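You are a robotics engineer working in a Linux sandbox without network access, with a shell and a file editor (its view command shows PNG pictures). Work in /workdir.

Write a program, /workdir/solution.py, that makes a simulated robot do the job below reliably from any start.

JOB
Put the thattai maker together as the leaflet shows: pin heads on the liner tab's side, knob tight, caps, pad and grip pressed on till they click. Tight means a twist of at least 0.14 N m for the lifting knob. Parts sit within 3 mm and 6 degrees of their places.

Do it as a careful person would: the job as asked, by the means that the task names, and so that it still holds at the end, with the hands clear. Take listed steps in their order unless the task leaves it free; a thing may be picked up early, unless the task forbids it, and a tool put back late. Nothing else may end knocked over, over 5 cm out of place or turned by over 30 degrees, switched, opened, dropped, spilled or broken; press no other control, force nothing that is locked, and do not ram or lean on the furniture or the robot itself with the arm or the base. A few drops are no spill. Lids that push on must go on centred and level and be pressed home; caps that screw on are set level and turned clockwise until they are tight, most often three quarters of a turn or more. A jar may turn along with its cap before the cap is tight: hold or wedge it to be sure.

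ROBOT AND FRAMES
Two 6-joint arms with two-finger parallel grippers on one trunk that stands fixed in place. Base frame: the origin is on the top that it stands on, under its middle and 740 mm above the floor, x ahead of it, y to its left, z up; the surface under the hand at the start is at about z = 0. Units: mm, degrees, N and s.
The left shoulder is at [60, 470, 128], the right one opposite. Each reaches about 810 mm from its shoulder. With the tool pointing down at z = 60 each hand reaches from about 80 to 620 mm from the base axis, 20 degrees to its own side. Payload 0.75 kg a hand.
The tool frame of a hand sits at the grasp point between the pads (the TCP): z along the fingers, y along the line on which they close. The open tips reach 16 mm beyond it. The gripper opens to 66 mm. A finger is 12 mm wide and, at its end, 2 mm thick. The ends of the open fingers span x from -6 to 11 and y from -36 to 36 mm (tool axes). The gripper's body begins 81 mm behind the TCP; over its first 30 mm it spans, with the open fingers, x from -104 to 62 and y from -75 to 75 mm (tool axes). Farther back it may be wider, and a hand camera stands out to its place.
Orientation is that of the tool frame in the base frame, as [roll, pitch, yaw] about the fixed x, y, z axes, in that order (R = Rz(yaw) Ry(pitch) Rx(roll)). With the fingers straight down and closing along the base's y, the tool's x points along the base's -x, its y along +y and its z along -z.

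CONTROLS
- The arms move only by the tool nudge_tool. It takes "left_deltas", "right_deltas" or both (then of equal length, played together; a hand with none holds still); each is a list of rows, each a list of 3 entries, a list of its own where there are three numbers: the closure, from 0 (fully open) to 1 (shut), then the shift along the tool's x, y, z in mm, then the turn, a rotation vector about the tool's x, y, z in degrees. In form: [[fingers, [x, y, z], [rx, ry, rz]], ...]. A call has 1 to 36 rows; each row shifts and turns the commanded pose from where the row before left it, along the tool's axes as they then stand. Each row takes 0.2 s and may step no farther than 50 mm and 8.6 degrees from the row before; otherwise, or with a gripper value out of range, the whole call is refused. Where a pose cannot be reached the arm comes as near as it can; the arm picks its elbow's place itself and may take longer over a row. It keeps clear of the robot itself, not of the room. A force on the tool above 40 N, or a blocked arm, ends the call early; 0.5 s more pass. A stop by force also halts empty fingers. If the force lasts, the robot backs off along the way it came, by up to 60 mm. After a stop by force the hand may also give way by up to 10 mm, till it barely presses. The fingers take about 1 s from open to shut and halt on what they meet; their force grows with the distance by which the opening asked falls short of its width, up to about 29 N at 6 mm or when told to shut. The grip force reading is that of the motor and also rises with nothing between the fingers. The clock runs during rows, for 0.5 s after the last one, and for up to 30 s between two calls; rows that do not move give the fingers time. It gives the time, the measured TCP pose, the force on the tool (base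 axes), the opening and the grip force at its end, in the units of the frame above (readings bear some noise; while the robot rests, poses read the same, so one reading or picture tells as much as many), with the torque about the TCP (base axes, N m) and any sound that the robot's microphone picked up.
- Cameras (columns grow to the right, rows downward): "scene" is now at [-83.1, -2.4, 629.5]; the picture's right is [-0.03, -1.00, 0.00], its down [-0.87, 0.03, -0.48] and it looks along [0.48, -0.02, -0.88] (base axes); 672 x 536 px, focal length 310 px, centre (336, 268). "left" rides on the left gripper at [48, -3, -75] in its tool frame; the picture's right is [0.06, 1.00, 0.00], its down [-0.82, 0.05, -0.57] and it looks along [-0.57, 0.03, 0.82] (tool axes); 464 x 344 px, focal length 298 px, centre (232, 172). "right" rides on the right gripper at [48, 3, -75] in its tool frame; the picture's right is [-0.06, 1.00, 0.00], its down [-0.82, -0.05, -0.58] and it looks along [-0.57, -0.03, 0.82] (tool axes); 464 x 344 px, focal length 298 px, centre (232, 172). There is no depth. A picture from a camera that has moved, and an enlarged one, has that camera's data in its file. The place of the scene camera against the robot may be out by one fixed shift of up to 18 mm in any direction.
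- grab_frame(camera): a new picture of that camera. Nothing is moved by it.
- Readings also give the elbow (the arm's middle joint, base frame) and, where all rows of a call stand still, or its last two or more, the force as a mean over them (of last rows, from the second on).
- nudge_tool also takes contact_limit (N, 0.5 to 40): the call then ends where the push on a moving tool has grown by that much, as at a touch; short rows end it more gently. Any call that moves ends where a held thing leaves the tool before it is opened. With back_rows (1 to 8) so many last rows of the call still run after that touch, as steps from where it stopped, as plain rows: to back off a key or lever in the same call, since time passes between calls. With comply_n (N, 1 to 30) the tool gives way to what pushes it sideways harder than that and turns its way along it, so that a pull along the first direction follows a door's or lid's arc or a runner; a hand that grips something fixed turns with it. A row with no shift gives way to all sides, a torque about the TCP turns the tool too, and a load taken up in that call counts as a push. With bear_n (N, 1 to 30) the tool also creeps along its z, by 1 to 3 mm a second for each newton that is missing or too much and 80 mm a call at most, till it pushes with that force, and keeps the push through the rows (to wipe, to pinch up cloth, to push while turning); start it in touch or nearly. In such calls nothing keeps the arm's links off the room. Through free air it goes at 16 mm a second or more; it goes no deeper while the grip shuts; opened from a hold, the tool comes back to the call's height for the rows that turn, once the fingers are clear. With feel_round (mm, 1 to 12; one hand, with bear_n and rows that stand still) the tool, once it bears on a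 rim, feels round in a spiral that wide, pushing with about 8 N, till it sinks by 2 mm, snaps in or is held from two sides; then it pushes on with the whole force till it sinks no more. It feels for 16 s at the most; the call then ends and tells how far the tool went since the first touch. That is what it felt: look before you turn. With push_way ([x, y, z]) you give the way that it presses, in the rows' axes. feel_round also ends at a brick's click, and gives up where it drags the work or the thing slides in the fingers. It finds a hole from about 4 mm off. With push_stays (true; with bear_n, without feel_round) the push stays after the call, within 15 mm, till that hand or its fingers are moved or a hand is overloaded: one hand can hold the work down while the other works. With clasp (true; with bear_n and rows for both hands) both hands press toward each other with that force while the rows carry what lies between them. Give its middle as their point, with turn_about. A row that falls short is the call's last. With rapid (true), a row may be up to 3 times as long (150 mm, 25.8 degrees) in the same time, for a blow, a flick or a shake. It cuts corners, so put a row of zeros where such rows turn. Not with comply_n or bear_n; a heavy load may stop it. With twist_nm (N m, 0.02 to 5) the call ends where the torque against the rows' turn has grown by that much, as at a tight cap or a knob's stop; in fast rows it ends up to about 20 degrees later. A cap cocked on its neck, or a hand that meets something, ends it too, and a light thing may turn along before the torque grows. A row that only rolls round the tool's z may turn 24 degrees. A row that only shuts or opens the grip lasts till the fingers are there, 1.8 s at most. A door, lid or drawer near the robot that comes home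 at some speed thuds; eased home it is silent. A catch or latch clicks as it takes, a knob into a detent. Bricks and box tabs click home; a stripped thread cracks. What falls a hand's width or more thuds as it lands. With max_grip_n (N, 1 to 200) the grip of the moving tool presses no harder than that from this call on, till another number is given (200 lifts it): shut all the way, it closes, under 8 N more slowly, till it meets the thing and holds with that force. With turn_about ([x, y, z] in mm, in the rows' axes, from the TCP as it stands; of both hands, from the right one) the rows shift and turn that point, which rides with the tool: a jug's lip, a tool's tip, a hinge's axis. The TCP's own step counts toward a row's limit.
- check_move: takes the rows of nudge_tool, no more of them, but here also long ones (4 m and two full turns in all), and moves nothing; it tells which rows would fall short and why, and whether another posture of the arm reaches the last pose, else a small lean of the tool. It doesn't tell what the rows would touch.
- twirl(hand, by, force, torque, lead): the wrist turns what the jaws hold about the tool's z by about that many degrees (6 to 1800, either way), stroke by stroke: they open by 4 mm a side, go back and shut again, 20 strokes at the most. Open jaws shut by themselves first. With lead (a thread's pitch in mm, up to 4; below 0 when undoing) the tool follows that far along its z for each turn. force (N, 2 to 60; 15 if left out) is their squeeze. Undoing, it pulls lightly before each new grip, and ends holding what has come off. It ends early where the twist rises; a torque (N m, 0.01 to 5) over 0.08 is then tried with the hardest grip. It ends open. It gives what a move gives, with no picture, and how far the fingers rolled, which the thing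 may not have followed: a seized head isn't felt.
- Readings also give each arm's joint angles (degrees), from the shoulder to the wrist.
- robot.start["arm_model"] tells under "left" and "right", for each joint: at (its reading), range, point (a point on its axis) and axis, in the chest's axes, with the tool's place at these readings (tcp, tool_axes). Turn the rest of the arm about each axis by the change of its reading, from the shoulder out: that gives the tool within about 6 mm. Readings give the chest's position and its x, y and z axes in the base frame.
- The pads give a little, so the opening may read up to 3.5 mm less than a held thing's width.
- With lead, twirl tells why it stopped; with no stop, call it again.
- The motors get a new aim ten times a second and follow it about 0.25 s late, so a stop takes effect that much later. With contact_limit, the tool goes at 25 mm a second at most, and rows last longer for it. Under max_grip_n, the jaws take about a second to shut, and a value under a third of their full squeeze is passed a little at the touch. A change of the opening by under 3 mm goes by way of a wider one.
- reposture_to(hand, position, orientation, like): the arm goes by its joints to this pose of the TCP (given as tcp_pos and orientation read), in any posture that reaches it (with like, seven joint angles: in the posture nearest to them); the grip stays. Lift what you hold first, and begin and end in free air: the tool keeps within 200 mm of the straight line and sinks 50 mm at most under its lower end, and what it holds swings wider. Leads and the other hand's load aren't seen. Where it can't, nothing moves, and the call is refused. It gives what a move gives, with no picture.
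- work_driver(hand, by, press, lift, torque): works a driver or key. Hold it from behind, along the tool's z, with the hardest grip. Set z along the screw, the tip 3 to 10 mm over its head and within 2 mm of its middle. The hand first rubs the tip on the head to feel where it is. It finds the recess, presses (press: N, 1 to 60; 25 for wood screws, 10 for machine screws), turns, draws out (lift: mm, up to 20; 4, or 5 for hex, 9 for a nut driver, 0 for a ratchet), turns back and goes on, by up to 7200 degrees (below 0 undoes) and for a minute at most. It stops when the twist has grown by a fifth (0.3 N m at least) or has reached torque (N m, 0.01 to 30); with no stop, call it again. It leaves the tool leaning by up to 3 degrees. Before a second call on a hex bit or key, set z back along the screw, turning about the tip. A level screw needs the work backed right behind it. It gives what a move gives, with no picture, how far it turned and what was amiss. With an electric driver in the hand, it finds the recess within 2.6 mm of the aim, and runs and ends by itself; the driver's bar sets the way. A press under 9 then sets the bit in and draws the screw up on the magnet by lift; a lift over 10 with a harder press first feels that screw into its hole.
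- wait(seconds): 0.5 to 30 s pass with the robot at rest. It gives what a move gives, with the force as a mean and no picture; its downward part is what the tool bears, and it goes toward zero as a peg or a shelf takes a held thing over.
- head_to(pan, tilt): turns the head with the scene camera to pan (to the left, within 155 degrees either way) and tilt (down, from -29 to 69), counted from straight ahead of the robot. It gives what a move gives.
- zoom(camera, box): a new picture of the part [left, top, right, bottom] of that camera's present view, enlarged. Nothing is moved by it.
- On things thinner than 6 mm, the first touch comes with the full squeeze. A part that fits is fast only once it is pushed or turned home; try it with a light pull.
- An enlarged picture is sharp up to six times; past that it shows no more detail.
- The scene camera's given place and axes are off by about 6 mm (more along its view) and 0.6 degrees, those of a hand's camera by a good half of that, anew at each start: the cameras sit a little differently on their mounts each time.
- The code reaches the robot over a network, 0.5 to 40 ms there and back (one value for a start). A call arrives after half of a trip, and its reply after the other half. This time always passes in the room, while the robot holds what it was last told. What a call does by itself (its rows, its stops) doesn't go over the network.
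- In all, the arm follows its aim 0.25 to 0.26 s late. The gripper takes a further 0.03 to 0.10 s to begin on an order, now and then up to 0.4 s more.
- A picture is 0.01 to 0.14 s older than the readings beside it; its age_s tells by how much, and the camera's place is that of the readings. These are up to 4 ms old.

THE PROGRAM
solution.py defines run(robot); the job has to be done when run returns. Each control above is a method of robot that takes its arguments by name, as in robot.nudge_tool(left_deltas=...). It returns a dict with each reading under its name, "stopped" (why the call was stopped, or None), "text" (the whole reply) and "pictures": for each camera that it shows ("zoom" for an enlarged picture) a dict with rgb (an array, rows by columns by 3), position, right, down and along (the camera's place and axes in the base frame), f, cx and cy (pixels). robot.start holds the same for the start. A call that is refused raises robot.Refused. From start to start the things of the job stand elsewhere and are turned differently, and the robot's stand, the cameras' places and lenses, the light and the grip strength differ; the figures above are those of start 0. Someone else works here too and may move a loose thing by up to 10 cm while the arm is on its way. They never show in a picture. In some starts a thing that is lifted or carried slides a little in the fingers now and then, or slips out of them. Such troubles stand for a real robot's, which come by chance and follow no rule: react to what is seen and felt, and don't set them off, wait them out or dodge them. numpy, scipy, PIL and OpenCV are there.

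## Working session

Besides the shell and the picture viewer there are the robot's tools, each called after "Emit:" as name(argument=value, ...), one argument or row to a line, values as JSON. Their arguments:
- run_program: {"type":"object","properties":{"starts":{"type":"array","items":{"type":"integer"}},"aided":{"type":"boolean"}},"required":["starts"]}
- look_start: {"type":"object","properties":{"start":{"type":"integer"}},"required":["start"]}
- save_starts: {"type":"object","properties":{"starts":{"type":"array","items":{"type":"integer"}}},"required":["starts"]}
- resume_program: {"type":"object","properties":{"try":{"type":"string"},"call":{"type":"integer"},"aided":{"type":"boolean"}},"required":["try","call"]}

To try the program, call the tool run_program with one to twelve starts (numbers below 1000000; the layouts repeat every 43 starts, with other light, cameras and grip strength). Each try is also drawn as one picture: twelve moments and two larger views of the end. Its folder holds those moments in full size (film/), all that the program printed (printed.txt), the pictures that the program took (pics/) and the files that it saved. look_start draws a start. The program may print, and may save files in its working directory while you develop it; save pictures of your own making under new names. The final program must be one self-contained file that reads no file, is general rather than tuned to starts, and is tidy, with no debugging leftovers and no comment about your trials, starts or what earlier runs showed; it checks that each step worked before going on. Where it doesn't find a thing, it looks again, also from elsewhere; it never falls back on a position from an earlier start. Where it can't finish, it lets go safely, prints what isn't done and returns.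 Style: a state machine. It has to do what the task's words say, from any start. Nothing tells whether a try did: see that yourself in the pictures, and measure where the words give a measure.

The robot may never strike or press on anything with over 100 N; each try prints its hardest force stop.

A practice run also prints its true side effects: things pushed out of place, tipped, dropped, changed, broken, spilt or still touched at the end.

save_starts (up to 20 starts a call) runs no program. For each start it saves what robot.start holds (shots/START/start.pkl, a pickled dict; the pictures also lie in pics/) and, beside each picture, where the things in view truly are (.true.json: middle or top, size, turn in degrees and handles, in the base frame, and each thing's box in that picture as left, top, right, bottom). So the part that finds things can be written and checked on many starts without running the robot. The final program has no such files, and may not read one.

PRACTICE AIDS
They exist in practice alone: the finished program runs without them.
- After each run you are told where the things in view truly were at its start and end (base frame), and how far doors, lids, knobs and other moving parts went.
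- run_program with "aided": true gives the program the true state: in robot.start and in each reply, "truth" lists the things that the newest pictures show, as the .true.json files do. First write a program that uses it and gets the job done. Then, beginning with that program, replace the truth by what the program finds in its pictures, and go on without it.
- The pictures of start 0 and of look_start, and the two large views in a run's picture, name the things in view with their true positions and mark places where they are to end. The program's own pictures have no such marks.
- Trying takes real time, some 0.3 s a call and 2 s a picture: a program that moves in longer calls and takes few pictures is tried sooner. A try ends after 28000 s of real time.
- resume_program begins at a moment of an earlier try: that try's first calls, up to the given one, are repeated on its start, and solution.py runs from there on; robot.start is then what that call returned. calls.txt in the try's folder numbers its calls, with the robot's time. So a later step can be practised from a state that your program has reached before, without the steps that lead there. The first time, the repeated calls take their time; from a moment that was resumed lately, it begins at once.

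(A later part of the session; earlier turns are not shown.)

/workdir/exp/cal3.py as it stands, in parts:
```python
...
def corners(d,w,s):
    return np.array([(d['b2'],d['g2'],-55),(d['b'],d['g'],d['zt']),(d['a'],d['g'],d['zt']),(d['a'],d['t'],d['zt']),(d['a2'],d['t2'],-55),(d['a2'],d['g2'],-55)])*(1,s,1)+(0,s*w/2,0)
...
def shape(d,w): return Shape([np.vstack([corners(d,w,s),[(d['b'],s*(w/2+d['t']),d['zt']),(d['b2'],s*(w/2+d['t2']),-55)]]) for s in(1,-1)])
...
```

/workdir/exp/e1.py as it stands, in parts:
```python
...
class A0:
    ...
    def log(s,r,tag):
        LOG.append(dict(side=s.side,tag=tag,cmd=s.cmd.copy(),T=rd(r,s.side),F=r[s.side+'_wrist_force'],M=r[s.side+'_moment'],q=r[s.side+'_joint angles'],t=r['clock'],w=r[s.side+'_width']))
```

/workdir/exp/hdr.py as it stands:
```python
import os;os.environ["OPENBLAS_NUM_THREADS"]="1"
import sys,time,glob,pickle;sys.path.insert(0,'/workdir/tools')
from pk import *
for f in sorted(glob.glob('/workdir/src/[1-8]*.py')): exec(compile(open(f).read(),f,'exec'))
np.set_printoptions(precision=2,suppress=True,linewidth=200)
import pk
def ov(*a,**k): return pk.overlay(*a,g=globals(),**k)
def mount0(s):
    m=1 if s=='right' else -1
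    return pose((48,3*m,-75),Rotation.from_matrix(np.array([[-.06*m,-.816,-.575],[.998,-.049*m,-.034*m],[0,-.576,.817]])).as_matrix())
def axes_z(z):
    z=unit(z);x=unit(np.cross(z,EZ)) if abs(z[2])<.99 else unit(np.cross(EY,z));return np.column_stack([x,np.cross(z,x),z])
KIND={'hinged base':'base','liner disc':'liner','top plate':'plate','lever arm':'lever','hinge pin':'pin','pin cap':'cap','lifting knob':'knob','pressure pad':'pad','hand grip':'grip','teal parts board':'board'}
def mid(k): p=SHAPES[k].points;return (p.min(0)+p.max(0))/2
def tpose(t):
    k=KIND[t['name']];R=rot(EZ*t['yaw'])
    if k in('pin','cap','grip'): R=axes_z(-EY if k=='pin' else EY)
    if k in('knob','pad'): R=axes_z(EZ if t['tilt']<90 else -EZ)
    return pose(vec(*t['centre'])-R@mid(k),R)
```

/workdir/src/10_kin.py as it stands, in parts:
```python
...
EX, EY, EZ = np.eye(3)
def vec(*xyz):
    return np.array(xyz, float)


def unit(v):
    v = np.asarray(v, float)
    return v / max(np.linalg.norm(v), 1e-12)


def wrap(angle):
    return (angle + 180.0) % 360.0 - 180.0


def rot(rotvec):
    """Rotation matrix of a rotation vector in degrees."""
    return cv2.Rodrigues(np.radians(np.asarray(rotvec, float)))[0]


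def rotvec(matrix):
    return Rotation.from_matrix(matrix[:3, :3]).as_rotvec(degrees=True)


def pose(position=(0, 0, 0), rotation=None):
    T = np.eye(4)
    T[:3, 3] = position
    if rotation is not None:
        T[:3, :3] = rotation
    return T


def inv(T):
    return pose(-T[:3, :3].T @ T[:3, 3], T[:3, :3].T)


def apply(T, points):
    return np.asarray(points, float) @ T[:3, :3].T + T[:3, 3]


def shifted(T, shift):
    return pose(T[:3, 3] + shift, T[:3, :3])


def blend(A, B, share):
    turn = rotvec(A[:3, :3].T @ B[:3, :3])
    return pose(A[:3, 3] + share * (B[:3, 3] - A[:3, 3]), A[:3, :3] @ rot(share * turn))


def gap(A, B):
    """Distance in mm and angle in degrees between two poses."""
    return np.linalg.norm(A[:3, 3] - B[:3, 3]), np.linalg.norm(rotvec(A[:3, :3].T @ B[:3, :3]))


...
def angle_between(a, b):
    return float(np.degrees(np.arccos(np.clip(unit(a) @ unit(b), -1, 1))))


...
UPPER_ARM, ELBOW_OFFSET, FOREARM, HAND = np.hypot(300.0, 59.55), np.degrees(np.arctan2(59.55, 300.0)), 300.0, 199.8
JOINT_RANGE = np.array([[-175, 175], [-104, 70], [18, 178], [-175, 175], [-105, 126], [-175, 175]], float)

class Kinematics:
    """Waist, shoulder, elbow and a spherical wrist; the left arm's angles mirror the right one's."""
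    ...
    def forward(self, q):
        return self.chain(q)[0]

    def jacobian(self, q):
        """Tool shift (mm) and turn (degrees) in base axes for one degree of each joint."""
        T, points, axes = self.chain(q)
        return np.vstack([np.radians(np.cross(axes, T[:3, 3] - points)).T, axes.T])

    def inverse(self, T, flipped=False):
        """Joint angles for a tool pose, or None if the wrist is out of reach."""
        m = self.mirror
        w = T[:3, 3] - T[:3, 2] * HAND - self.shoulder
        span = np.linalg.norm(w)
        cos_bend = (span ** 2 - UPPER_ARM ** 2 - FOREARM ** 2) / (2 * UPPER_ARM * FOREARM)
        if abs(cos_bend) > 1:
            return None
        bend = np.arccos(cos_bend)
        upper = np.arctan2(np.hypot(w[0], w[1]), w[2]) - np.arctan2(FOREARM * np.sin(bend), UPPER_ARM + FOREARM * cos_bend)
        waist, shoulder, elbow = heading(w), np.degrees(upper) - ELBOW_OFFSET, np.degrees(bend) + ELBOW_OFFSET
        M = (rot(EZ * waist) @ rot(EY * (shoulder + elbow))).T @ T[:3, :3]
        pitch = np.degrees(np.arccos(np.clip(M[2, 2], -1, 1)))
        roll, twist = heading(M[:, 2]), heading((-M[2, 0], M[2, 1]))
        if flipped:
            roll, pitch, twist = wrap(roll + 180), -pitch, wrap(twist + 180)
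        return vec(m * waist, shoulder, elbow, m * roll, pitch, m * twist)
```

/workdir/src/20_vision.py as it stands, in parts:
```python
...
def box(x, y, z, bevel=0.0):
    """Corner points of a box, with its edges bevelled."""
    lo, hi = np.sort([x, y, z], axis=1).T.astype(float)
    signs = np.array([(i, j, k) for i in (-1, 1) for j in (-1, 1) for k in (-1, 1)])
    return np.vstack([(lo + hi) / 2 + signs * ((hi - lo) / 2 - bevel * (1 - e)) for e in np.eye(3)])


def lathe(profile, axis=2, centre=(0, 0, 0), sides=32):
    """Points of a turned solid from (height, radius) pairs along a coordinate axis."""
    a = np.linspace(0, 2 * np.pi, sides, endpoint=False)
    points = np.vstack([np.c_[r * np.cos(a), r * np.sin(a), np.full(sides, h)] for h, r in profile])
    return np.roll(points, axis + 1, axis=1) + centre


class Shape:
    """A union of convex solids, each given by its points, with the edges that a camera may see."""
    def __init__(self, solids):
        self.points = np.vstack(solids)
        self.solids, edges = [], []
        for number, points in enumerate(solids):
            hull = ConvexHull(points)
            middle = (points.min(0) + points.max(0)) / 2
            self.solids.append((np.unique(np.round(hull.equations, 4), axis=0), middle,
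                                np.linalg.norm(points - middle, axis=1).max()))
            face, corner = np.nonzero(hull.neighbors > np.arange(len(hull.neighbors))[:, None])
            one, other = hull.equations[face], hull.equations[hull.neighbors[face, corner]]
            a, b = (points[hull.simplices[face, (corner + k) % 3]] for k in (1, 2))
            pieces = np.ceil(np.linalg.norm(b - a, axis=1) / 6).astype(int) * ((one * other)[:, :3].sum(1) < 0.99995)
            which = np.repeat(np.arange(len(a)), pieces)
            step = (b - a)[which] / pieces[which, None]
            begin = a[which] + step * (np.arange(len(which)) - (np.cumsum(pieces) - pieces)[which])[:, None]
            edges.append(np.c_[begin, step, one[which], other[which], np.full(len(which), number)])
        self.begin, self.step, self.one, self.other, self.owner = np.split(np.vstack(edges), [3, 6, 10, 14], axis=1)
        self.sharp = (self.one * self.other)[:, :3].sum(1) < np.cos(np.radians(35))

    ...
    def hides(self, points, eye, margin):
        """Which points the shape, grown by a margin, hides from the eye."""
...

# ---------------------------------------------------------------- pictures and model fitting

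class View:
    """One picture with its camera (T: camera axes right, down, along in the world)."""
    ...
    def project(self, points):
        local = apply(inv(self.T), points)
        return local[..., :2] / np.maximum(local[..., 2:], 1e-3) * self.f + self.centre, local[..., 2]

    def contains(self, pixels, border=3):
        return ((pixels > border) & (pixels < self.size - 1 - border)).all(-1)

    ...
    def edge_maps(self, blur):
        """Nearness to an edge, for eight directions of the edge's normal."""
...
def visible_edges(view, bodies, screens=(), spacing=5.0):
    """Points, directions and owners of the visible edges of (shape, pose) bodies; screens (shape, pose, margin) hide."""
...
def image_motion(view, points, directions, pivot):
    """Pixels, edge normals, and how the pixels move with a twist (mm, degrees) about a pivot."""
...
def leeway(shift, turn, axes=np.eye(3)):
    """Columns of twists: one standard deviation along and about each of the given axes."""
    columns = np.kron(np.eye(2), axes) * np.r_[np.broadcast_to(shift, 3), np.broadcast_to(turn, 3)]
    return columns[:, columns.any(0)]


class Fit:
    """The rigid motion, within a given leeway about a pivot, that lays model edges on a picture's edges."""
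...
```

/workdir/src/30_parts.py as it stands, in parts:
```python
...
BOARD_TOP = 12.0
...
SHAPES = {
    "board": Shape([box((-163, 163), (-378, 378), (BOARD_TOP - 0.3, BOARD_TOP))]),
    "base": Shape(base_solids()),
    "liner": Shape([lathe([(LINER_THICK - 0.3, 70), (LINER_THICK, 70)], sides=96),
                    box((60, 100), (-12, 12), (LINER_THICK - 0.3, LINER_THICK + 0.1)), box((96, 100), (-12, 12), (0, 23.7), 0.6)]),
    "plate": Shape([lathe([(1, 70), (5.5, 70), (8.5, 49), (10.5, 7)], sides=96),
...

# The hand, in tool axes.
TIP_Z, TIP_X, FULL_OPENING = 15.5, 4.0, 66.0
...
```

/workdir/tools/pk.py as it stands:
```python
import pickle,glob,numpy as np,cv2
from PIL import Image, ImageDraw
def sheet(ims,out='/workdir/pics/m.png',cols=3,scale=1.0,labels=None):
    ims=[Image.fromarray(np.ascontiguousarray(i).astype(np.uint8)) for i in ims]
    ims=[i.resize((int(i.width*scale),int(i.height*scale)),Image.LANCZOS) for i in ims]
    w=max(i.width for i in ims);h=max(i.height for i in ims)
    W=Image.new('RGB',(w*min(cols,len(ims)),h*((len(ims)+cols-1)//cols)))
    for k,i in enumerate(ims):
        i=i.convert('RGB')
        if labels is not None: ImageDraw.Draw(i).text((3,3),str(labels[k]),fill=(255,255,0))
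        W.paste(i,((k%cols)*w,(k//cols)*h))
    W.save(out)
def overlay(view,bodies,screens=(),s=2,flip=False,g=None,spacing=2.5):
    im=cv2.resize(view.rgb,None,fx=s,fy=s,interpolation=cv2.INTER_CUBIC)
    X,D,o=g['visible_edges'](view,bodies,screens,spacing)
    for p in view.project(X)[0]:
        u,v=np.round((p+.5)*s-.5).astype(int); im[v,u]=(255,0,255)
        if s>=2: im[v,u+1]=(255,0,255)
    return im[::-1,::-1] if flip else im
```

```bash
cd /workdir && cat > src/40_belief.py <<'E'


# ---------------------------------------------------------------- what is known, and how well

def spread_of(shift, turn, axes=np.eye(3)):
    """Covariance of a twist with these standard deviations along and about the given axes."""
    columns = leeway(shift, turn, axes)
    return columns @ columns.T


def carry_twist(T, pivot):
    """Turns a twist in a pose's own axes into a twist in world axes about a pivot."""
    R = T[:3, :3]
    return np.block([[R, np.radians(np.cross(R.T, pivot - T[:3, 3])).T], [np.zeros((3, 3)), R]])


class Belief:
    """A Kalman filter over the small errors of a tree of frames."""

    def __init__(self):
        self.frames, self.P = [], np.zeros((0, 0))

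    def enrol(self, frame, size):
        self.frames.append(frame)
        self.P = np.pad(self.P, (0, size))
        return slice(len(self.P) - size, len(self.P))

    def between(self, frame, other, pivot):
        """How the errors move one frame against another, and the covariance of that motion."""
        H = frame.sensitivity(pivot) - other.sensitivity(pivot)
        return H, H @ self.P @ H.T

    def absorb(self, H, fit):
        gain = np.linalg.solve(fit.freedom, H @ self.P).T
        self.P -= gain @ (np.eye(6) - fit.spread) @ gain.T
        for frame in self.frames:
            frame.correct(gain[frame.slots] @ fit.amounts)


class Frame:
    """An uncertain pose that rides on its parent."""

    def __init__(self, belief, parent, local, spread):
        self.belief, self.slots = belief, belief.enrol(self, len(spread))
        self.attach(parent, local, spread)

    def attach(self, parent, local, spread):
        self.parent, self.local = parent, local
        self.belief.P[self.slots] = self.belief.P.T[self.slots] = 0
        self.loosen(spread)

    def loosen(self, spread):
        self.belief.P[self.slots, self.slots] += spread

    @property
    def T(self):
        return self.local if self.parent is None else self.parent.T @ self.local

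    def own_spread(self, shift, turn, about):
        """A spread along and about the axes of another pose, in this frame's terms."""
        A = carry_twist(inv(self.T) @ about, np.zeros(3))
        return A @ spread_of(shift, turn) @ A.T

    def own_sensitivity(self, pivot):
        return carry_twist(self.T, pivot)

    def sensitivity(self, pivot):
        H = np.zeros((6, len(self.belief.P))) if self.parent is None else self.parent.sensitivity(pivot)
        H[:, self.slots] = self.own_sensitivity(pivot)
        return H

    def correct(self, step):
        self.local = self.local @ pose(step[:3], rot(step[3:]))


class Hand(Frame):
    """The true tool pose: each joint is off its reading by a fixed offset and by a drift that goes with the posture."""

    OFFSET, DRIFT, DRIFT_RANGE = 2.5, 0.5, 45.0

    def __init__(self, trunk, kinematics, q):
        self.kinematics, self.q, self.anchor, self.errors = kinematics, q, q, np.zeros(12)
        super().__init__(trunk.belief, trunk, kinematics.forward(q), np.diag(np.repeat([self.OFFSET, self.DRIFT], 6) ** 2))

    def kinship(self, q):
        return np.exp(-0.5 * (((q - self.anchor) * (1, 1, 1, 0.7, 0.7, 0.4) / self.DRIFT_RANGE) ** 2).sum())

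    def error_at(self, q):
        return self.errors[:6] + self.errors[6:] * self.kinship(q)

    def chain(self, q):
        """The true tool pose and joint points for these readings."""
        T, points, _ = self.kinematics.chain(q + self.error_at(q))
        return self.parent.T @ T, apply(self.parent.T, points)

    def readings_for(self, T):
        """The joint readings at which the tool truly has this pose, or None."""
        true = self.kinematics.inverse(inv(self.parent.T) @ T)
        if true is None:
            return None
        q = true - self.error_at(true - self.errors[:6])
        return q if ((q > JOINT_RANGE[:, 0]) & (q < JOINT_RANGE[:, 1])).all() else None

    def read(self, q):
        self.q = q
        self.correct(0.0)

    def age(self):
        """Forgets the drift as far as the posture has changed."""
        keep = np.repeat([1.0, self.kinship(self.q)], 6)
        self.errors, self.anchor = self.errors * keep, self.q
        self.belief.P[self.slots] *= keep[:, None]
        self.belief.P[:, self.slots] *= keep
        self.loosen(np.diag((1 - keep ** 2) * self.DRIFT ** 2 + np.repeat([0, 0.02 ** 2], 6)))

    def own_sensitivity(self, pivot):
        J = carry_twist(pose(self.T[:3, 3]), pivot) @ self.kinematics.jacobian(self.q + self.error_at(self.q))
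        return np.hstack([J, J])

    def correct(self, step):
        self.errors = self.errors + step
        self.local = self.kinematics.forward(self.q + self.error_at(self.q))


class Part(Frame):
    """One piece of the kit. It has no parent while its whereabouts are unknown."""

    def __init__(self, belief, kind):
        super().__init__(belief, None, np.eye(4), np.zeros((6, 6)))
        self.kind, self.shape = kind, SHAPES[kind]

    @property
    def known(self):
        return self.parent is not None and getattr(self.parent, "known", True)

    @property
    def body(self):
        return self.shape, self.T

    @property
    def middle(self):
        return apply(self.T, self.shape.middle)

    def put(self, parent, T, shift, turn, about=None):
        """Takes the part to be at a world pose, give or take, from now on riding on the parent."""
        self.attach(parent, inv(parent.T) @ T, 0.0)
        self.loosen(self.own_spread(shift, turn, pose(self.middle) if about is None else about))

    def lose(self):
        self.attach(None, self.T, 0.0)
E
python3 - <<'E'
import re
s=open('/workdir/src/20_vision.py').read()
s=s.replace("""        self.points = np.vstack(solids)
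""","""        self.points = np.vstack(solids)
        self.middle = (self.points.min(0) + self.points.max(0)) / 2
        self.radius = np.linalg.norm(self.points - self.middle, axis=1).max()
""")
open('/workdir/src/20_vision.py','w').write(s)
s=open('/workdir/src/10_kin.py').read()
s=s.replace("JOINT_RANGE = np.array([[-175, 175], [-104, 70], [18, 178], [-175, 175], [-105, 126], [-175, 175]], float)","JOINT_RANGE = np.array([[-45, 130], [-40, 68], [24, 174], [-168, 168], [12, 123], [-171, 171]], float)")
s=s.replace("def inverse(self, T, flipped=False):","def inverse(self, T):").replace("""        if flipped:
            roll, pitch, twist = wrap(roll + 180), -pitch, wrap(twist + 180)
""","")
open('/workdir/src/10_kin.py','w').write(s)
E
cat > /tmp/a.py <<'E'
exec(open('/workdir/exp/hdr.py').read())
P,L,TR=pickle.load(open(f'runs/011_start27/log.pkl','rb'))
ims=[p['pic']['rgb'] for p in P if p['tag'] in('hand','L','scene')]
ims=[(255*(i/255.)**.6) for i in ims]
sheet(ims,cols=2,scale=1)
E
python3 /tmp/a.py
```

```text
(no output)
```

View /workdir/pics/m.png

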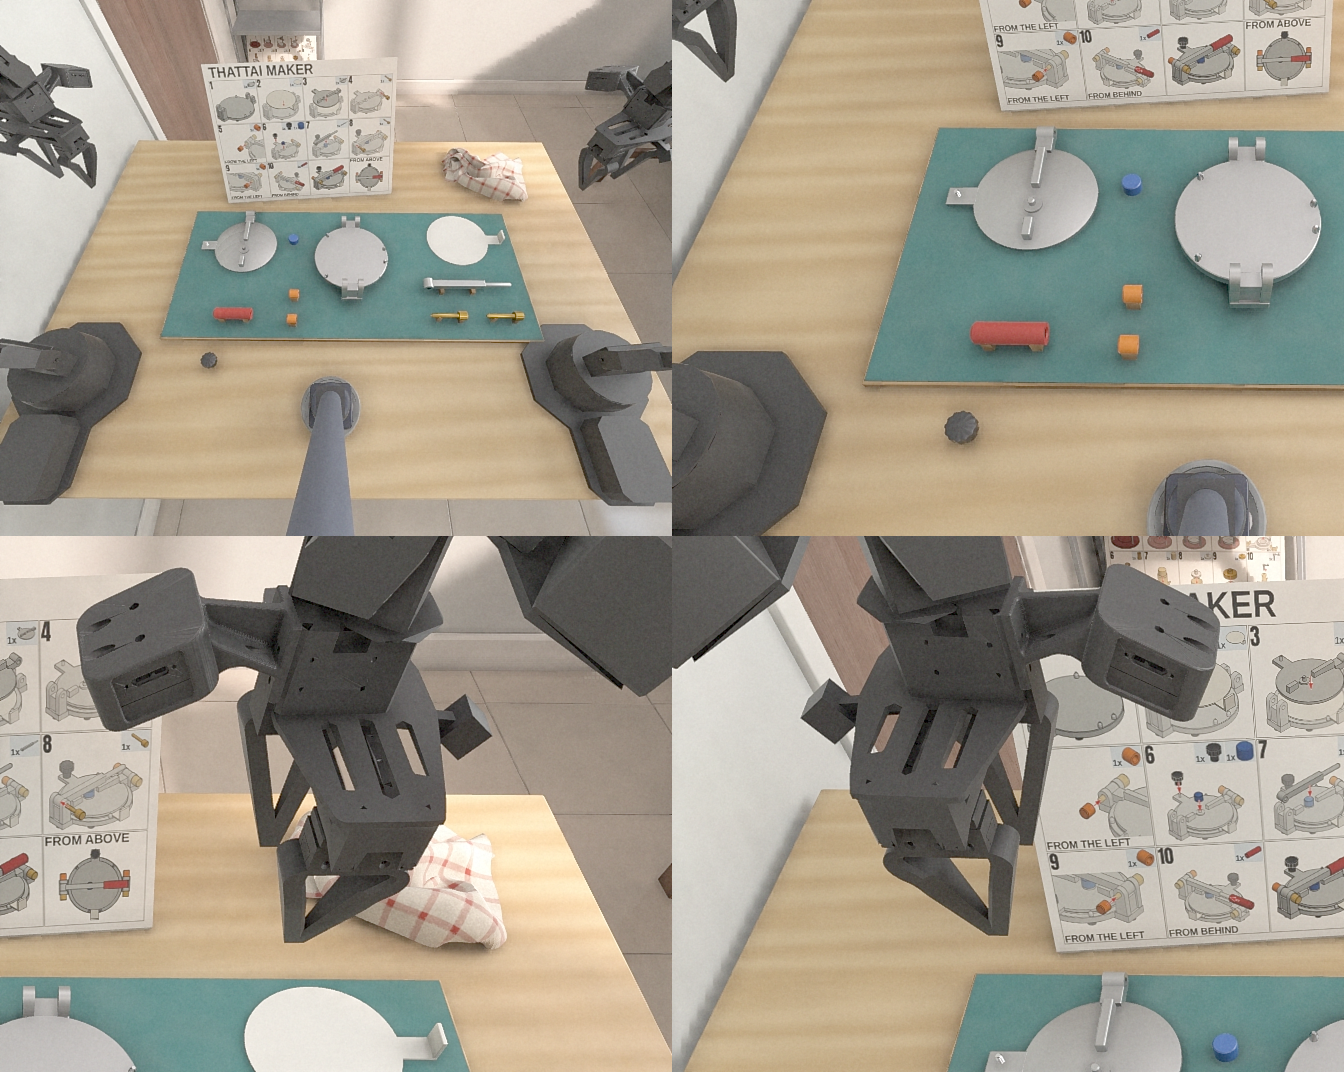

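```bash
cd /workdir && python3 - <<'E'
s=open('src/30_parts.py').read()
i=s.index('# The hand, in tool axes.')
s=s[:i]+'''TURNED = ("pin", "cap", "grip", "pad", "knob")

# The board's cradles: where the middle of each cradled part lies, in the board's frame.
CRADLES = {"lever": [(-50, -241, 32)], "pin": [(-120, -191, 32), (-120, -301, 32)],
           "cap": [(-75, 119, 32), (-130, 119, 32)], "grip": [(-120, 236, 33.5)]}

# The leaflet leans behind the board; in the board's frame.
LEAFLET = Shape([np.array([(x, y, z) for x, z in ((183, 0), (250, 275), (450, 0), (450, 275)) for y in (-280, 340)], float)])

# Colour class, length and width from above, and the tilts (degrees) at which each kind may come to rest.
LOOKS = {"base": ("metal", 160, 160, [0]), "liner": ("metal", 140, 140, [0]), "plate": ("metal", 140, 140, [0]),
         "lever": ("metal", 180, 16, [0, 90]), "pin": ("brass", 70, 11, [84, 180]), "cap": ("orange", 21, 21, [0, 90, 180]),
         "grip": ("red", 74, 24, [90]), "pad": ("blue", 25, 25, [0, 45, 90, 135, 180]), "knob": ("black", 30, 30, [0, 70, 90, 180])}

# The robot: hand in tool axes, limbs along z from their joints, feet and camera pole in the base frame.
TIP_Z, TIP_X, FULL_OPENING = 15.5, 4.0, 66.0
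FINGER = np.array([(x, y, TIP_Z) for x in (-1, 9) for y in (0, 1.5)] + [(x, y, -55.5) for x in (-26.5, 23) for y in (7.1, 34)])
FINGERS = [Shape([FINGER * (1, side, 1)]) for side in (1, -1)]
FINGER_ROOTS = [Shape([box((-28, 28), (side * 6, side * 36), (-80, -46), 5)]) for side in (1, -1)]
PALM = Shape([box((-22, 26), (-75, 75), (-108, -80)), box((-26, 26), (-34, 34), (-215, -108)),
              box((24, 62), (-12, 12), (-94, -70), 5), box((-70, -26), (-14, 14), (-142, -112)),
              np.array([(x, y, z) for x, z in ((-104, -93), (-63, -112), (-77, -143), (-119, -123)) for y in (-24, 24)], float)])
LIMB = Shape([lathe([(-25, 36), (325, 36)], sides=8)])
FIXTURES = Shape([lathe([(0, 52), (40, 52)], sides=12), lathe([(0, 30), (480, 30)], sides=8)]
                 + [lathe([(0, r), (top, r)], 2, (60, y, 0), 12) for y in (-470, 470) for r, top in ((102, 22), (68, 90), (55, 150))])
WALL_Y = 497.0


def fingers_at(shapes, T, opening):
    return [(shape, T @ pose(EY * side * opening / 2)) for shape, side in zip(shapes, (1, -1))]


def axes_along(z):
    """Some axes whose z has this direction."""
    z = unit(z)
    x = unit(np.cross(z, EZ) if abs(z[2]) < 0.99 else np.cross(EY, z))
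    return np.column_stack([x, np.cross(z, x), z])


def clearance(bodies, obstacles, enough=25.0):
    """The least distance from the edges of some (shape, pose) bodies to others, up to what is enough."""
    least = enough
    for shape, T in bodies:
        for other, U in obstacles:
            if np.linalg.norm(apply(T, shape.middle) - apply(U, other.middle)) < shape.radius + other.radius + least:
                V = inv(U) @ T
                least = min(least, other.distance(apply(V, shape.skeleton)).min())
                if other.radius < 2 * shape.radius:
                    least = min(least, shape.distance(apply(inv(V), other.skeleton)).min())
    return least
'''
open('src/30_parts.py','w').write(s)
s=open('src/20_vision.py').read()
s=s.replace("""        self.sharp = (self.one""","""        corners = np.vstack([self.points, self.begin])
        self.skeleton = corners[np.unique(np.floor(corners / (2 + self.radius / 25)), axis=0, return_index=True)[1]]
        self.sharp = (self.one""")
open('src/20_vision.py','w').write(s)
E
cat > src/50_arm.py <<'E'


# ---------------------------------------------------------------- cameras and arms

class Setback(Exception):
    """A step did not go as planned; the state machine takes stock and tries again."""


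class Camera:
    def __init__(self, robot, name, frame):
        self.robot, self.name, self.frame = robot, name, frame
        self.lens = View(robot.start["pictures"][name])

    def view(self, centre=None, radius=None):
        """A new picture, enlarged to a sphere if one is given; None if that is out of sight."""
        lens = self.lens
        lens.T = self.frame.T
        if centre is not None:
            pixel, depth = lens.project(centre)
            if depth < 30 or not lens.contains(pixel, -0.7 * radius * lens.f / depth):
                return None
            half = lens.size * max(radius * lens.f / depth / lens.size[1], 1 / 12)
            if half[0] < 0.47 * lens.size[0]:
                pixel = np.clip(pixel, half, lens.size - half)
                reply = self.robot.zoom(camera=self.name, box=[int(v) for v in np.rint(np.r_[pixel - half, pixel + half])])
                return View(reply["pictures"]["zoom"], lens.T)
        return View(self.robot.grab_frame(camera=self.name)["pictures"][self.name], lens.T)


def line(start, end, step=25.0):
    """Poses along a straight way, without its start."""
    distance, angle = gap(start, end)
    count = int(max(1, np.ceil(distance / step), np.ceil(angle / min(step, 7.0))))
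    return [blend(start, end, (k + 1) / count) for k in range(count)]


class Arm:
    """Drives one arm through joint readings; each joint's command leads it by what friction and sag take away."""

    SLACK = vec(0.11, 0.72, 0.42, 0.25, 0.24, 0.05)

    def __init__(self, robot, side, trunk):
        self.robot, self.side, self.kinematics = robot, side, Kinematics(side)
        self.command = self.read_pose(robot.start)
        self.hand = Hand(trunk, self.kinematics, self.kinematics.inverse(self.command))
        m = self.kinematics.mirror
        mount = Rotation.from_matrix([[-0.06 * m, -0.816, -0.575], [0.998, -0.049 * m, -0.034 * m], [0, -0.576, 0.817]])
        self.camera = Camera(robot, side, Frame(trunk.belief, self.hand, pose((48, 3 * m, -75), mount.as_matrix()), spread_of(3, 0.3)))
        self.closure, self.width, self.force, self.load, self.heard = 0.0, robot.start[side + "_width"], np.zeros(3), None, ""
        self.lead = np.c_[np.zeros(6), self.SLACK]
        self.lead_spread = np.tile(np.diag([0.1, 0.01]), (6, 1, 1))

    @property
    def T(self):
        return self.hand.T

    def read_pose(self, reply):
        return pose(reply[self.side + "_tcp_pos"], Rotation.from_euler("xyz", reply[self.side + "_orientation"], degrees=True).as_matrix())

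    def take_in(self, reply):
        self.hand.read(self.kinematics.inverse(self.read_pose(reply)))
        self.width, self.force = reply[self.side + "_width"], vec(*reply[self.side + "_wrist_force"])
        self.heard += reply["text"]

    def bodies(self, q=None, opening=None):
        """Fingers, their roots, palm, forearm and upper arm."""
        T, joints = self.hand.chain(self.hand.q if q is None else q)
        opening = self.width if opening is None else opening
        limbs = [(LIMB, pose(joints[k], axes_along(joints[k + 1] - joints[k]))) for k in (2, 1)]
        return fingers_at(FINGERS, T, opening) + fingers_at(FINGER_ROOTS, T, opening) + [(PALM, T)] + limbs

    def send(self, commands, **options):
        """Plays commanded poses, one to a row; tells whether all of them were played."""
        poses = [self.command]
        for command in commands:
            poses += line(poses[-1], command, 45)
        for first in range(0, len(poses) - 1, 36):
            batch = poses[first:first + 37]
            steps = [inv(a) @ b for a, b in zip(batch, batch[1:])]
            rows = [[self.closure, step[:3, 3].tolist(), rotvec(step).tolist()] for step in steps]
            reply = self.robot.nudge_tool(**{self.side + "_deltas": rows}, **options)
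            self.take_in(reply)
            if reply["stopped"] or "out of reach" in reply["text"]:
                self.restart()
                return False
            self.command = batch[-1]
        return True

    def restart(self):
        """After a stop, the command begins anew where the arm stands."""
        self.command = self.kinematics.forward(self.hand.q)
        self.lead_spread[:, 0, 0] += 0.2

    def follow(self, path, free=True, **options):
        """Goes through joint readings, then slackens so that nothing creeps. In free air it learns the leads."""
        start, sense, commands = self.hand.q, np.zeros(6), []
        for before, q in zip([start] + path, path):
            new = np.where(np.abs(q - before) > 0.004, np.sign(q - before), sense)
            if not commands:
                commands.append(before + self.lead[:, 0] + new * self.lead[:, 1])
            sense = new
            commands.append(q + self.lead[:, 0] + sense * self.lead[:, 1])
        commands += [commands[-1]] * 2 + [path[-1] + self.lead[:, 0]]
        arrived = self.send([self.kinematics.forward(c) for c in commands], **options)
        self.lead_spread += np.diag([1.0, 0.1]) * (0.03 + min(0.3, 0.01 * np.abs(path[-1] - start).max())) ** 2
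        if arrived and free:
            H = np.c_[np.ones(6), sense]
            PH = np.einsum("jab,jb->ja", self.lead_spread, H)
            gain = PH / ((PH * H).sum(1) + 0.04 ** 2)[:, None]
            self.lead += gain * np.clip(path[-1] - self.hand.q, -2.5, 2.5)[:, None]
            self.lead[:, 1] = np.clip(self.lead[:, 1], 0.3 * self.SLACK, 1.8 * self.SLACK)
            self.lead_spread -= gain[:, :, None] * PH[:, None, :]
        return arrived

    def joints_along(self, poses):
        path = [self.hand.readings_for(T) for T in poses]
        if any(q is None for q in path):
            raise Setback(f"the {self.side} arm does not reach")
        return path

    def move(self, *targets, step=10.0, free=True, **options):
        """Straight lines through true tool poses."""
        poses = [self.T]
        for target in targets:
            poses += line(poses[-1], target, step)
        return self.follow(self.joints_along(poses[1:]), free, **options)

    def settle(self, target, within=0.6, step=8.0):
        """Moves to a pose in free air and makes up for what the arm fell short by."""
        for _ in range(4):
            distance, angle = gap(self.T, target)
            if distance < within and angle < within:
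                break
            if not self.move(target, step=step):
                raise Setback(f"the {self.side} arm was stopped")

    def jaws(self, opening, rows=1, **options):
        """Opens or shuts the fingers, gradually if over several rows."""
        self.closure = float(np.clip(1 - opening / FULL_OPENING, 0, 1))
        self.send([self.command] * (rows + 1), **options)
E
cat > src/60_bench.py <<'E'


# ---------------------------------------------------------------- seeing the bench

def ramp(value, low, high):
    return np.clip((value - low) / (high - low), 0, 1)


def colour_classes(rgb):
    """How much each pixel looks like each material, from 0 to 1."""
    hue, saturation, value = cv2.split(cv2.cvtColor(rgb.astype(np.float32) / 255, cv2.COLOR_RGB2HSV))

    def tint(middle, width, least):
        return ramp(np.abs(wrap(hue - middle)), width + 6, width) * ramp(saturation, least - 0.1, least) * ramp(value, 0.08, 0.14)

    return {"teal": tint(177, 22, 0.27), "blue": tint(224, 14, 0.45), "orange": tint(25, 7, 0.66), "red": tint(0, 9, 0.55),
            "brass": tint(47, 9, 0.62), "black": ramp(value, 0.42, 0.26) * ramp(saturation, 0.36, 0.22),
            "metal": ramp(saturation, 0.33, 0.18) * ramp(value, 0.16, 0.26)}


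class Plan:
    """The bench as seen from straight above, pieced together from pictures."""

    CELL, LEVEL = 2.0, 22.0
    POINTS = np.stack(np.meshgrid(np.arange(-20, 620, CELL), np.arange(-560, 580, CELL), LEVEL, indexing="ij"), -1)[:, :, 0]

    def __init__(self, views, screens):
        self.eye = views[0].T[:3, 3]
        rgb, self.open = np.zeros(self.POINTS.shape, np.uint8), np.zeros(self.POINTS.shape[:2], bool)
        for view in views:
            pixels, depth = view.project(self.POINTS)
            inside = view.contains(pixels) & (depth > 0)
            rgb[inside] = cv2.remap(cv2.GaussianBlur(view.rgb, (0, 0), 0.8), pixels.astype(np.float32), None, cv2.INTER_LINEAR)[inside]
            self.open |= inside
        self.classes = colour_classes(rgb)
        for shape, T, margin in screens:
            self.blank(shape, T, margin)

    def blank(self, shape, T, margin):
        self.open[self.open] = ~shape.hides(apply(inv(T), self.at_height(self.POINTS[self.open], 0)), apply(inv(T), self.eye), margin)

    def at_height(self, points, height):
        return self.eye + (points - self.eye) * (self.eye[2] - height) / (self.eye[2] - self.LEVEL)

    def board(self):
        """The pose of the teal board, or None."""
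        teal = cv2.morphologyEx((self.classes["teal"] * self.open > 0.5).astype(np.uint8), cv2.MORPH_OPEN, np.ones((3, 3)))
        _, labels, stats, _ = cv2.connectedComponentsWithStats(teal)
        felt = self.at_height(self.POINTS[(teal > 0) & (stats[labels, cv2.CC_STAT_AREA] > 400)], BOARD_TOP)
        if len(felt) < 5000:
            return None
        centre, _, angle = cv2.minAreaRect(felt[:, :2].astype(np.float32))
        return pose((*centre, 0), rot(EZ * ((angle + 45) % 90 - 45)))

    def spots(self, kind, count):
        """Where patches of a kind's colour and size lie, the likeliest first."""
        colour, length, width, _ = LOOKS[kind]
        image = (self.classes[colour] * self.open).astype(np.float32)
        steps = np.arange(-(length // 4) - 8, length // 4 + 9) * self.CELL
        x, y = np.meshgrid(steps, steps, indexing="ij")
        response = np.zeros_like(image)
        for angle in np.radians(np.arange(0, 180, 5)) if length > width else [0.0]:
            along, across = x * np.cos(angle) + y * np.sin(angle), y * np.cos(angle) - x * np.sin(angle)
            out = np.hypot(np.maximum(np.abs(along) - (length - width) / 2, 0), across) - width / 2
            core, ring = out < -1, (out > 5) & (out < 13)
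            response = np.maximum(response, cv2.filter2D(image, -1, core / core.sum() - 0.8 * ring / ring.sum(), borderType=cv2.BORDER_CONSTANT))
        found = []
        while len(found) < count and response.max() > 0.15:
            found.append(self.POINTS[np.unravel_index(response.argmax(), response.shape)])
            response[np.linalg.norm(self.POINTS - found[-1], axis=2) < 0.5 * length + 8] = 0
        return found


def scan(view, shape, poses, reach, screens):
    """Slides each pose over the bench to where its outline meets most edges; the best come first."""
    steps = np.linspace(-reach, reach, 17)
    shifts = np.stack(np.meshgrid(steps, steps, 0.0), -1).reshape(-1, 3)
    ranked = []
    for T in poses:
        points, directions, _ = visible_edges(view, [(shape, T)], screens)
        if len(points) > 8:
            pixels, normals, flow = image_motion(view, points, directions, T[:3, 3])
            bins = np.round(np.arctan2(normals[:, 1], normals[:, 0]) * 8 / np.pi).astype(int) % 8
            moved = np.clip(np.rint(pixels + (flow[:, :, :3] @ shifts.T).transpose(2, 0, 1)), 0, view.size - 1).astype(int)
            merit = (view.edge_maps(3)[bins, moved[..., 1], moved[..., 0]] - 0.4).sum(1)
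            ranked.append((merit.max(), shifted(T, shifts[merit.argmax()])))
    return [T for _, T in sorted(ranked, key=lambda entry: -entry[0])]


class Bench:
    """The robot, the parts, and the looking that keeps track of them."""

    KIT = {"base": "base", "liner": "liner", "plate": "plate", "lever": "lever", "grip": "grip", "low pin": "pin", "high pin": "pin",
           "low cap": "cap", "high cap": "cap", "pad": "pad", "knob": "knob"}
    SEEN = 0.42

    def __init__(self, robot):
        self.robot, self.belief = robot, Belief()
        self.world = Frame(self.belief, None, np.eye(4), np.zeros((6, 6)))
        self.trunk = Frame(self.belief, self.world, np.eye(4), spread_of((10, 10, 2), (0.2, 0.2, 0.7)))
        self.left, self.right = self.arms = [Arm(robot, side, self.trunk) for side in ("left", "right")]
        self.head = Camera(robot, "scene", Frame(self.belief, self.world, np.eye(4), np.zeros((6, 6))))
        self.parts = {name: Part(self.belief, kind) for name, kind in self.KIT.items()}
        self.base, self.board = self.parts["base"], None

    def other(self, arm):
        return self.right if arm is self.left else self.left

    def resting(self):
        return [part for part in self.parts.values() if part.known and not isinstance(part.parent, Hand)]

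    def family(self, part):
        """A part and all that is mounted on it."""
        return [part] + [member for child in self.parts.values() if child.parent is part for member in self.family(child)]

    def ground(self, point):
        return BOARD_TOP if (np.abs(apply(inv(self.board), point)[:2]) < (165, 380)).all() else 0.0

    def screens(self, camera, shown=()):
        """All that may hide the shown parts from a camera."""
        found = [(*part.body, 1.5 if isinstance(part.parent, Hand) else -0.1) for part in self.parts.values() if part.known and part not in shown]
        for arm in self.arms:
            bodies = arm.bodies()
            found += [(*body, 1.0) for body in bodies[:2]] if camera is arm.camera else [(*body, 2.0) for body in bodies]
        return found + [(FIXTURES, self.trunk.T, 0.0)]

    def observe(self, camera, view, parts, anchor, slack=0.12):
        """Fits parts that ride on one frame to a picture; a good fit corrects the belief. Gives the fit."""
        for arm in self.arms:
            arm.hand.age()
        bodies, screens = [part.body for part in parts], self.screens(camera, parts)
        view.T = camera.frame.T
        points = visible_edges(view, bodies, screens, 8.0)[0]
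        if len(points) < 6:
            return None
        pivot, extent = points.mean(0), 2 * points.std(0).max() + 2
        sight = pivot - view.T[:3, 3]
        H, spread = self.belief.between(anchor, camera.frame, pivot)
        blur = spread_of((slack, slack, slack + 0.25 * np.linalg.norm(sight) / extent), np.degrees(2 * slack / extent), axes_along(sight))
        fit = Fit(view, bodies, pivot, np.linalg.cholesky(spread + blur), screens)
        if fit.score > self.SEEN:
            self.belief.absorb(H, fit)
        return fit

    def aim_head(self):
        self.robot.head_to(pan=0, tilt=58)
        T = View(self.robot.grab_frame(camera="scene")["pictures"]["scene"]).T
        self.head.frame.attach(self.world, T, spread_of((0, 0, 10), (0.7, 0.7, 0), T[:3, :3].T))

    def find_mount(self, arm):
        """Learns from the open fingers where the camera sits on its hand."""
        view = arm.camera.view()
        H, spread = self.belief.between(arm.hand, arm.camera.frame, arm.T[:3, 3])
        fit = Fit(view, arm.bodies(opening=FULL_OPENING)[:2], arm.T[:3, 3], np.linalg.cholesky(spread + spread_of(0.15, 0.1)))
        if fit.score > self.SEEN:
            self.belief.absorb(H, fit)

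    def rest_poses(self, kind, plan, spot):
        """The ways a kind of part may lie at a spot of the plan, and whether that is in its cradle."""
        shape = SHAPES[kind]
        for cradle in CRADLES.get(kind, ()):
            middle = plan.at_height(spot, cradle[2])
            if (np.abs(apply(inv(self.board), middle) - cradle)[:2] < (8, 8 + 0.2 * LOOKS[kind][1])).all():
                lying = np.eye(3) if kind == "lever" else rot(EX * 90)
                turns = [self.board[:3, :3] @ rot(EZ * yaw) @ lying for yaw in (0, 180)]
                yield [pose(middle - R @ shape.middle, R) for R in turns], True
        poses = []
        for tilt in LOOKS[kind][3]:
            count = 1 if kind in TURNED and tilt % 180 == 0 else int(np.clip(shape.radius * 1.3, 20, 72))
            for yaw in np.linspace(0, 360, count, endpoint=False):
                R = rot(EZ * yaw) @ rot(EY * tilt)
                lowest = 0.0 if LOOKS[kind][3] == [0] else (shape.points @ R[2]).min()
                centre = R @ (vec(0, 0, 17 if kind == "base" else 4) if LOOKS[kind][3] == [0] else shape.middle)
                rise = centre[2] - lowest
                poses.append(pose(plan.at_height(spot, self.support(plan, spot, rise) + rise) - centre, R))
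        yield poses, False

    def support(self, plan, spot, rise):
        """The height of what a thing seen at a spot lies on."""
        return self.ground(plan.at_height(spot, BOARD_TOP + rise))

    def recognise(self, part, camera, plan, spot):
        """Looks closely at a spot; if the part is there, it is known from then on."""
        shape = part.shape
        view = camera.view(spot, shape.radius + 25)
        if view is None:
            return False
        screens = self.screens(camera)
        for poses, cradled in self.rest_poses(part.kind, plan, spot):
            trials = []
            for T in scan(view, shape, poses, 8 + 0.1 * shape.radius, screens)[:3 if shape.radius > 30 else 8]:
                level = cradled or abs(T[2, 2]) > 0.99
                for share in (1.0, 0.5):
                    middle = apply(T, shape.middle)
                    freedom = np.c_[leeway((2, 2, 8), 0, axes_along(middle - view.T[:3, 3])),
                                    leeway(0, (*[2.0 if level else 150 / shape.radius] * 2, 150 / shape.radius))]
                    fit = Fit(view, [(shape, T)], middle, freedom * share, screens, search=share == 1)
                    T = fit.motion @ T
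                trials.append(((fit.score - 0.4) * fit.count * (1.1 if level else 1), fit.score, level, T))
            if trials:
                _, score, level, T = max(trials, key=lambda trial: trial[0])
                if score > 0.55:
                    self.lay(part, T, view.T[:3, 3], poses, level)
                    self.observe(camera, view, [part], part)
                    return True
        return False

    def lay(self, part, T, eye, poses, level):
        """Puts a part as fitted onto its support: along the line of sight, and level if it nearly is."""
        like = min(poses, key=lambda U: np.linalg.norm(U[2, :3] - T[2, :3]) if part.kind not in TURNED else abs(U[2, 2] - T[2, 2]))
        middle, R = apply(T, part.shape.middle), T[:3, :3]
        up = R @ like[2, :3]
        level = level and angle_between(up, EZ) < 2.5 + 100 / part.shape.radius
        if level:
            R = rot(unit(np.cross(up, EZ)) * angle_between(up, EZ)) @ R
        middle = eye + (middle - eye) * (apply(like, part.shape.middle)[2] - eye[2]) / (middle[2] - eye[2])
        part.put(self.world, pose(middle - R @ part.shape.middle, R), (8, 8, 0.2 if level else 4), (0.1, 0.1, 4) if level else 5)

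    def survey(self, camera=None):
        """Checks the loose parts against new pictures and searches for those whose place is unknown."""
        camera = camera or self.head
        views = [camera.view(vec(280, y, 0), 290) for y in (-250, 250)] if camera is self.head else [camera.view()]
        for part in self.resting():
            if part.parent is self.world:
                fits = [self.observe(camera, view, self.family(part), part, 0.5) for view in views]
                fit = max((fit for fit in fits if fit), key=lambda fit: fit.count, default=None)
                if fit and fit.score < self.SEEN:
                    part.lose()
        plan = Plan(views, [(shape, T, 3.0) for shape, T, _ in self.screens(camera)])
        if self.board is None:
            self.board = plan.board()
        if self.board is None:
            raise Setback("the parts board is not in sight")
        for part in self.parts.values():
            if part.parent is None and any(self.recognise(part, camera, plan, spot) for spot in plan.spots(part.kind, 4)):
                plan.blank(*part.body, 3.0)
E
```

```text
(no output)
```

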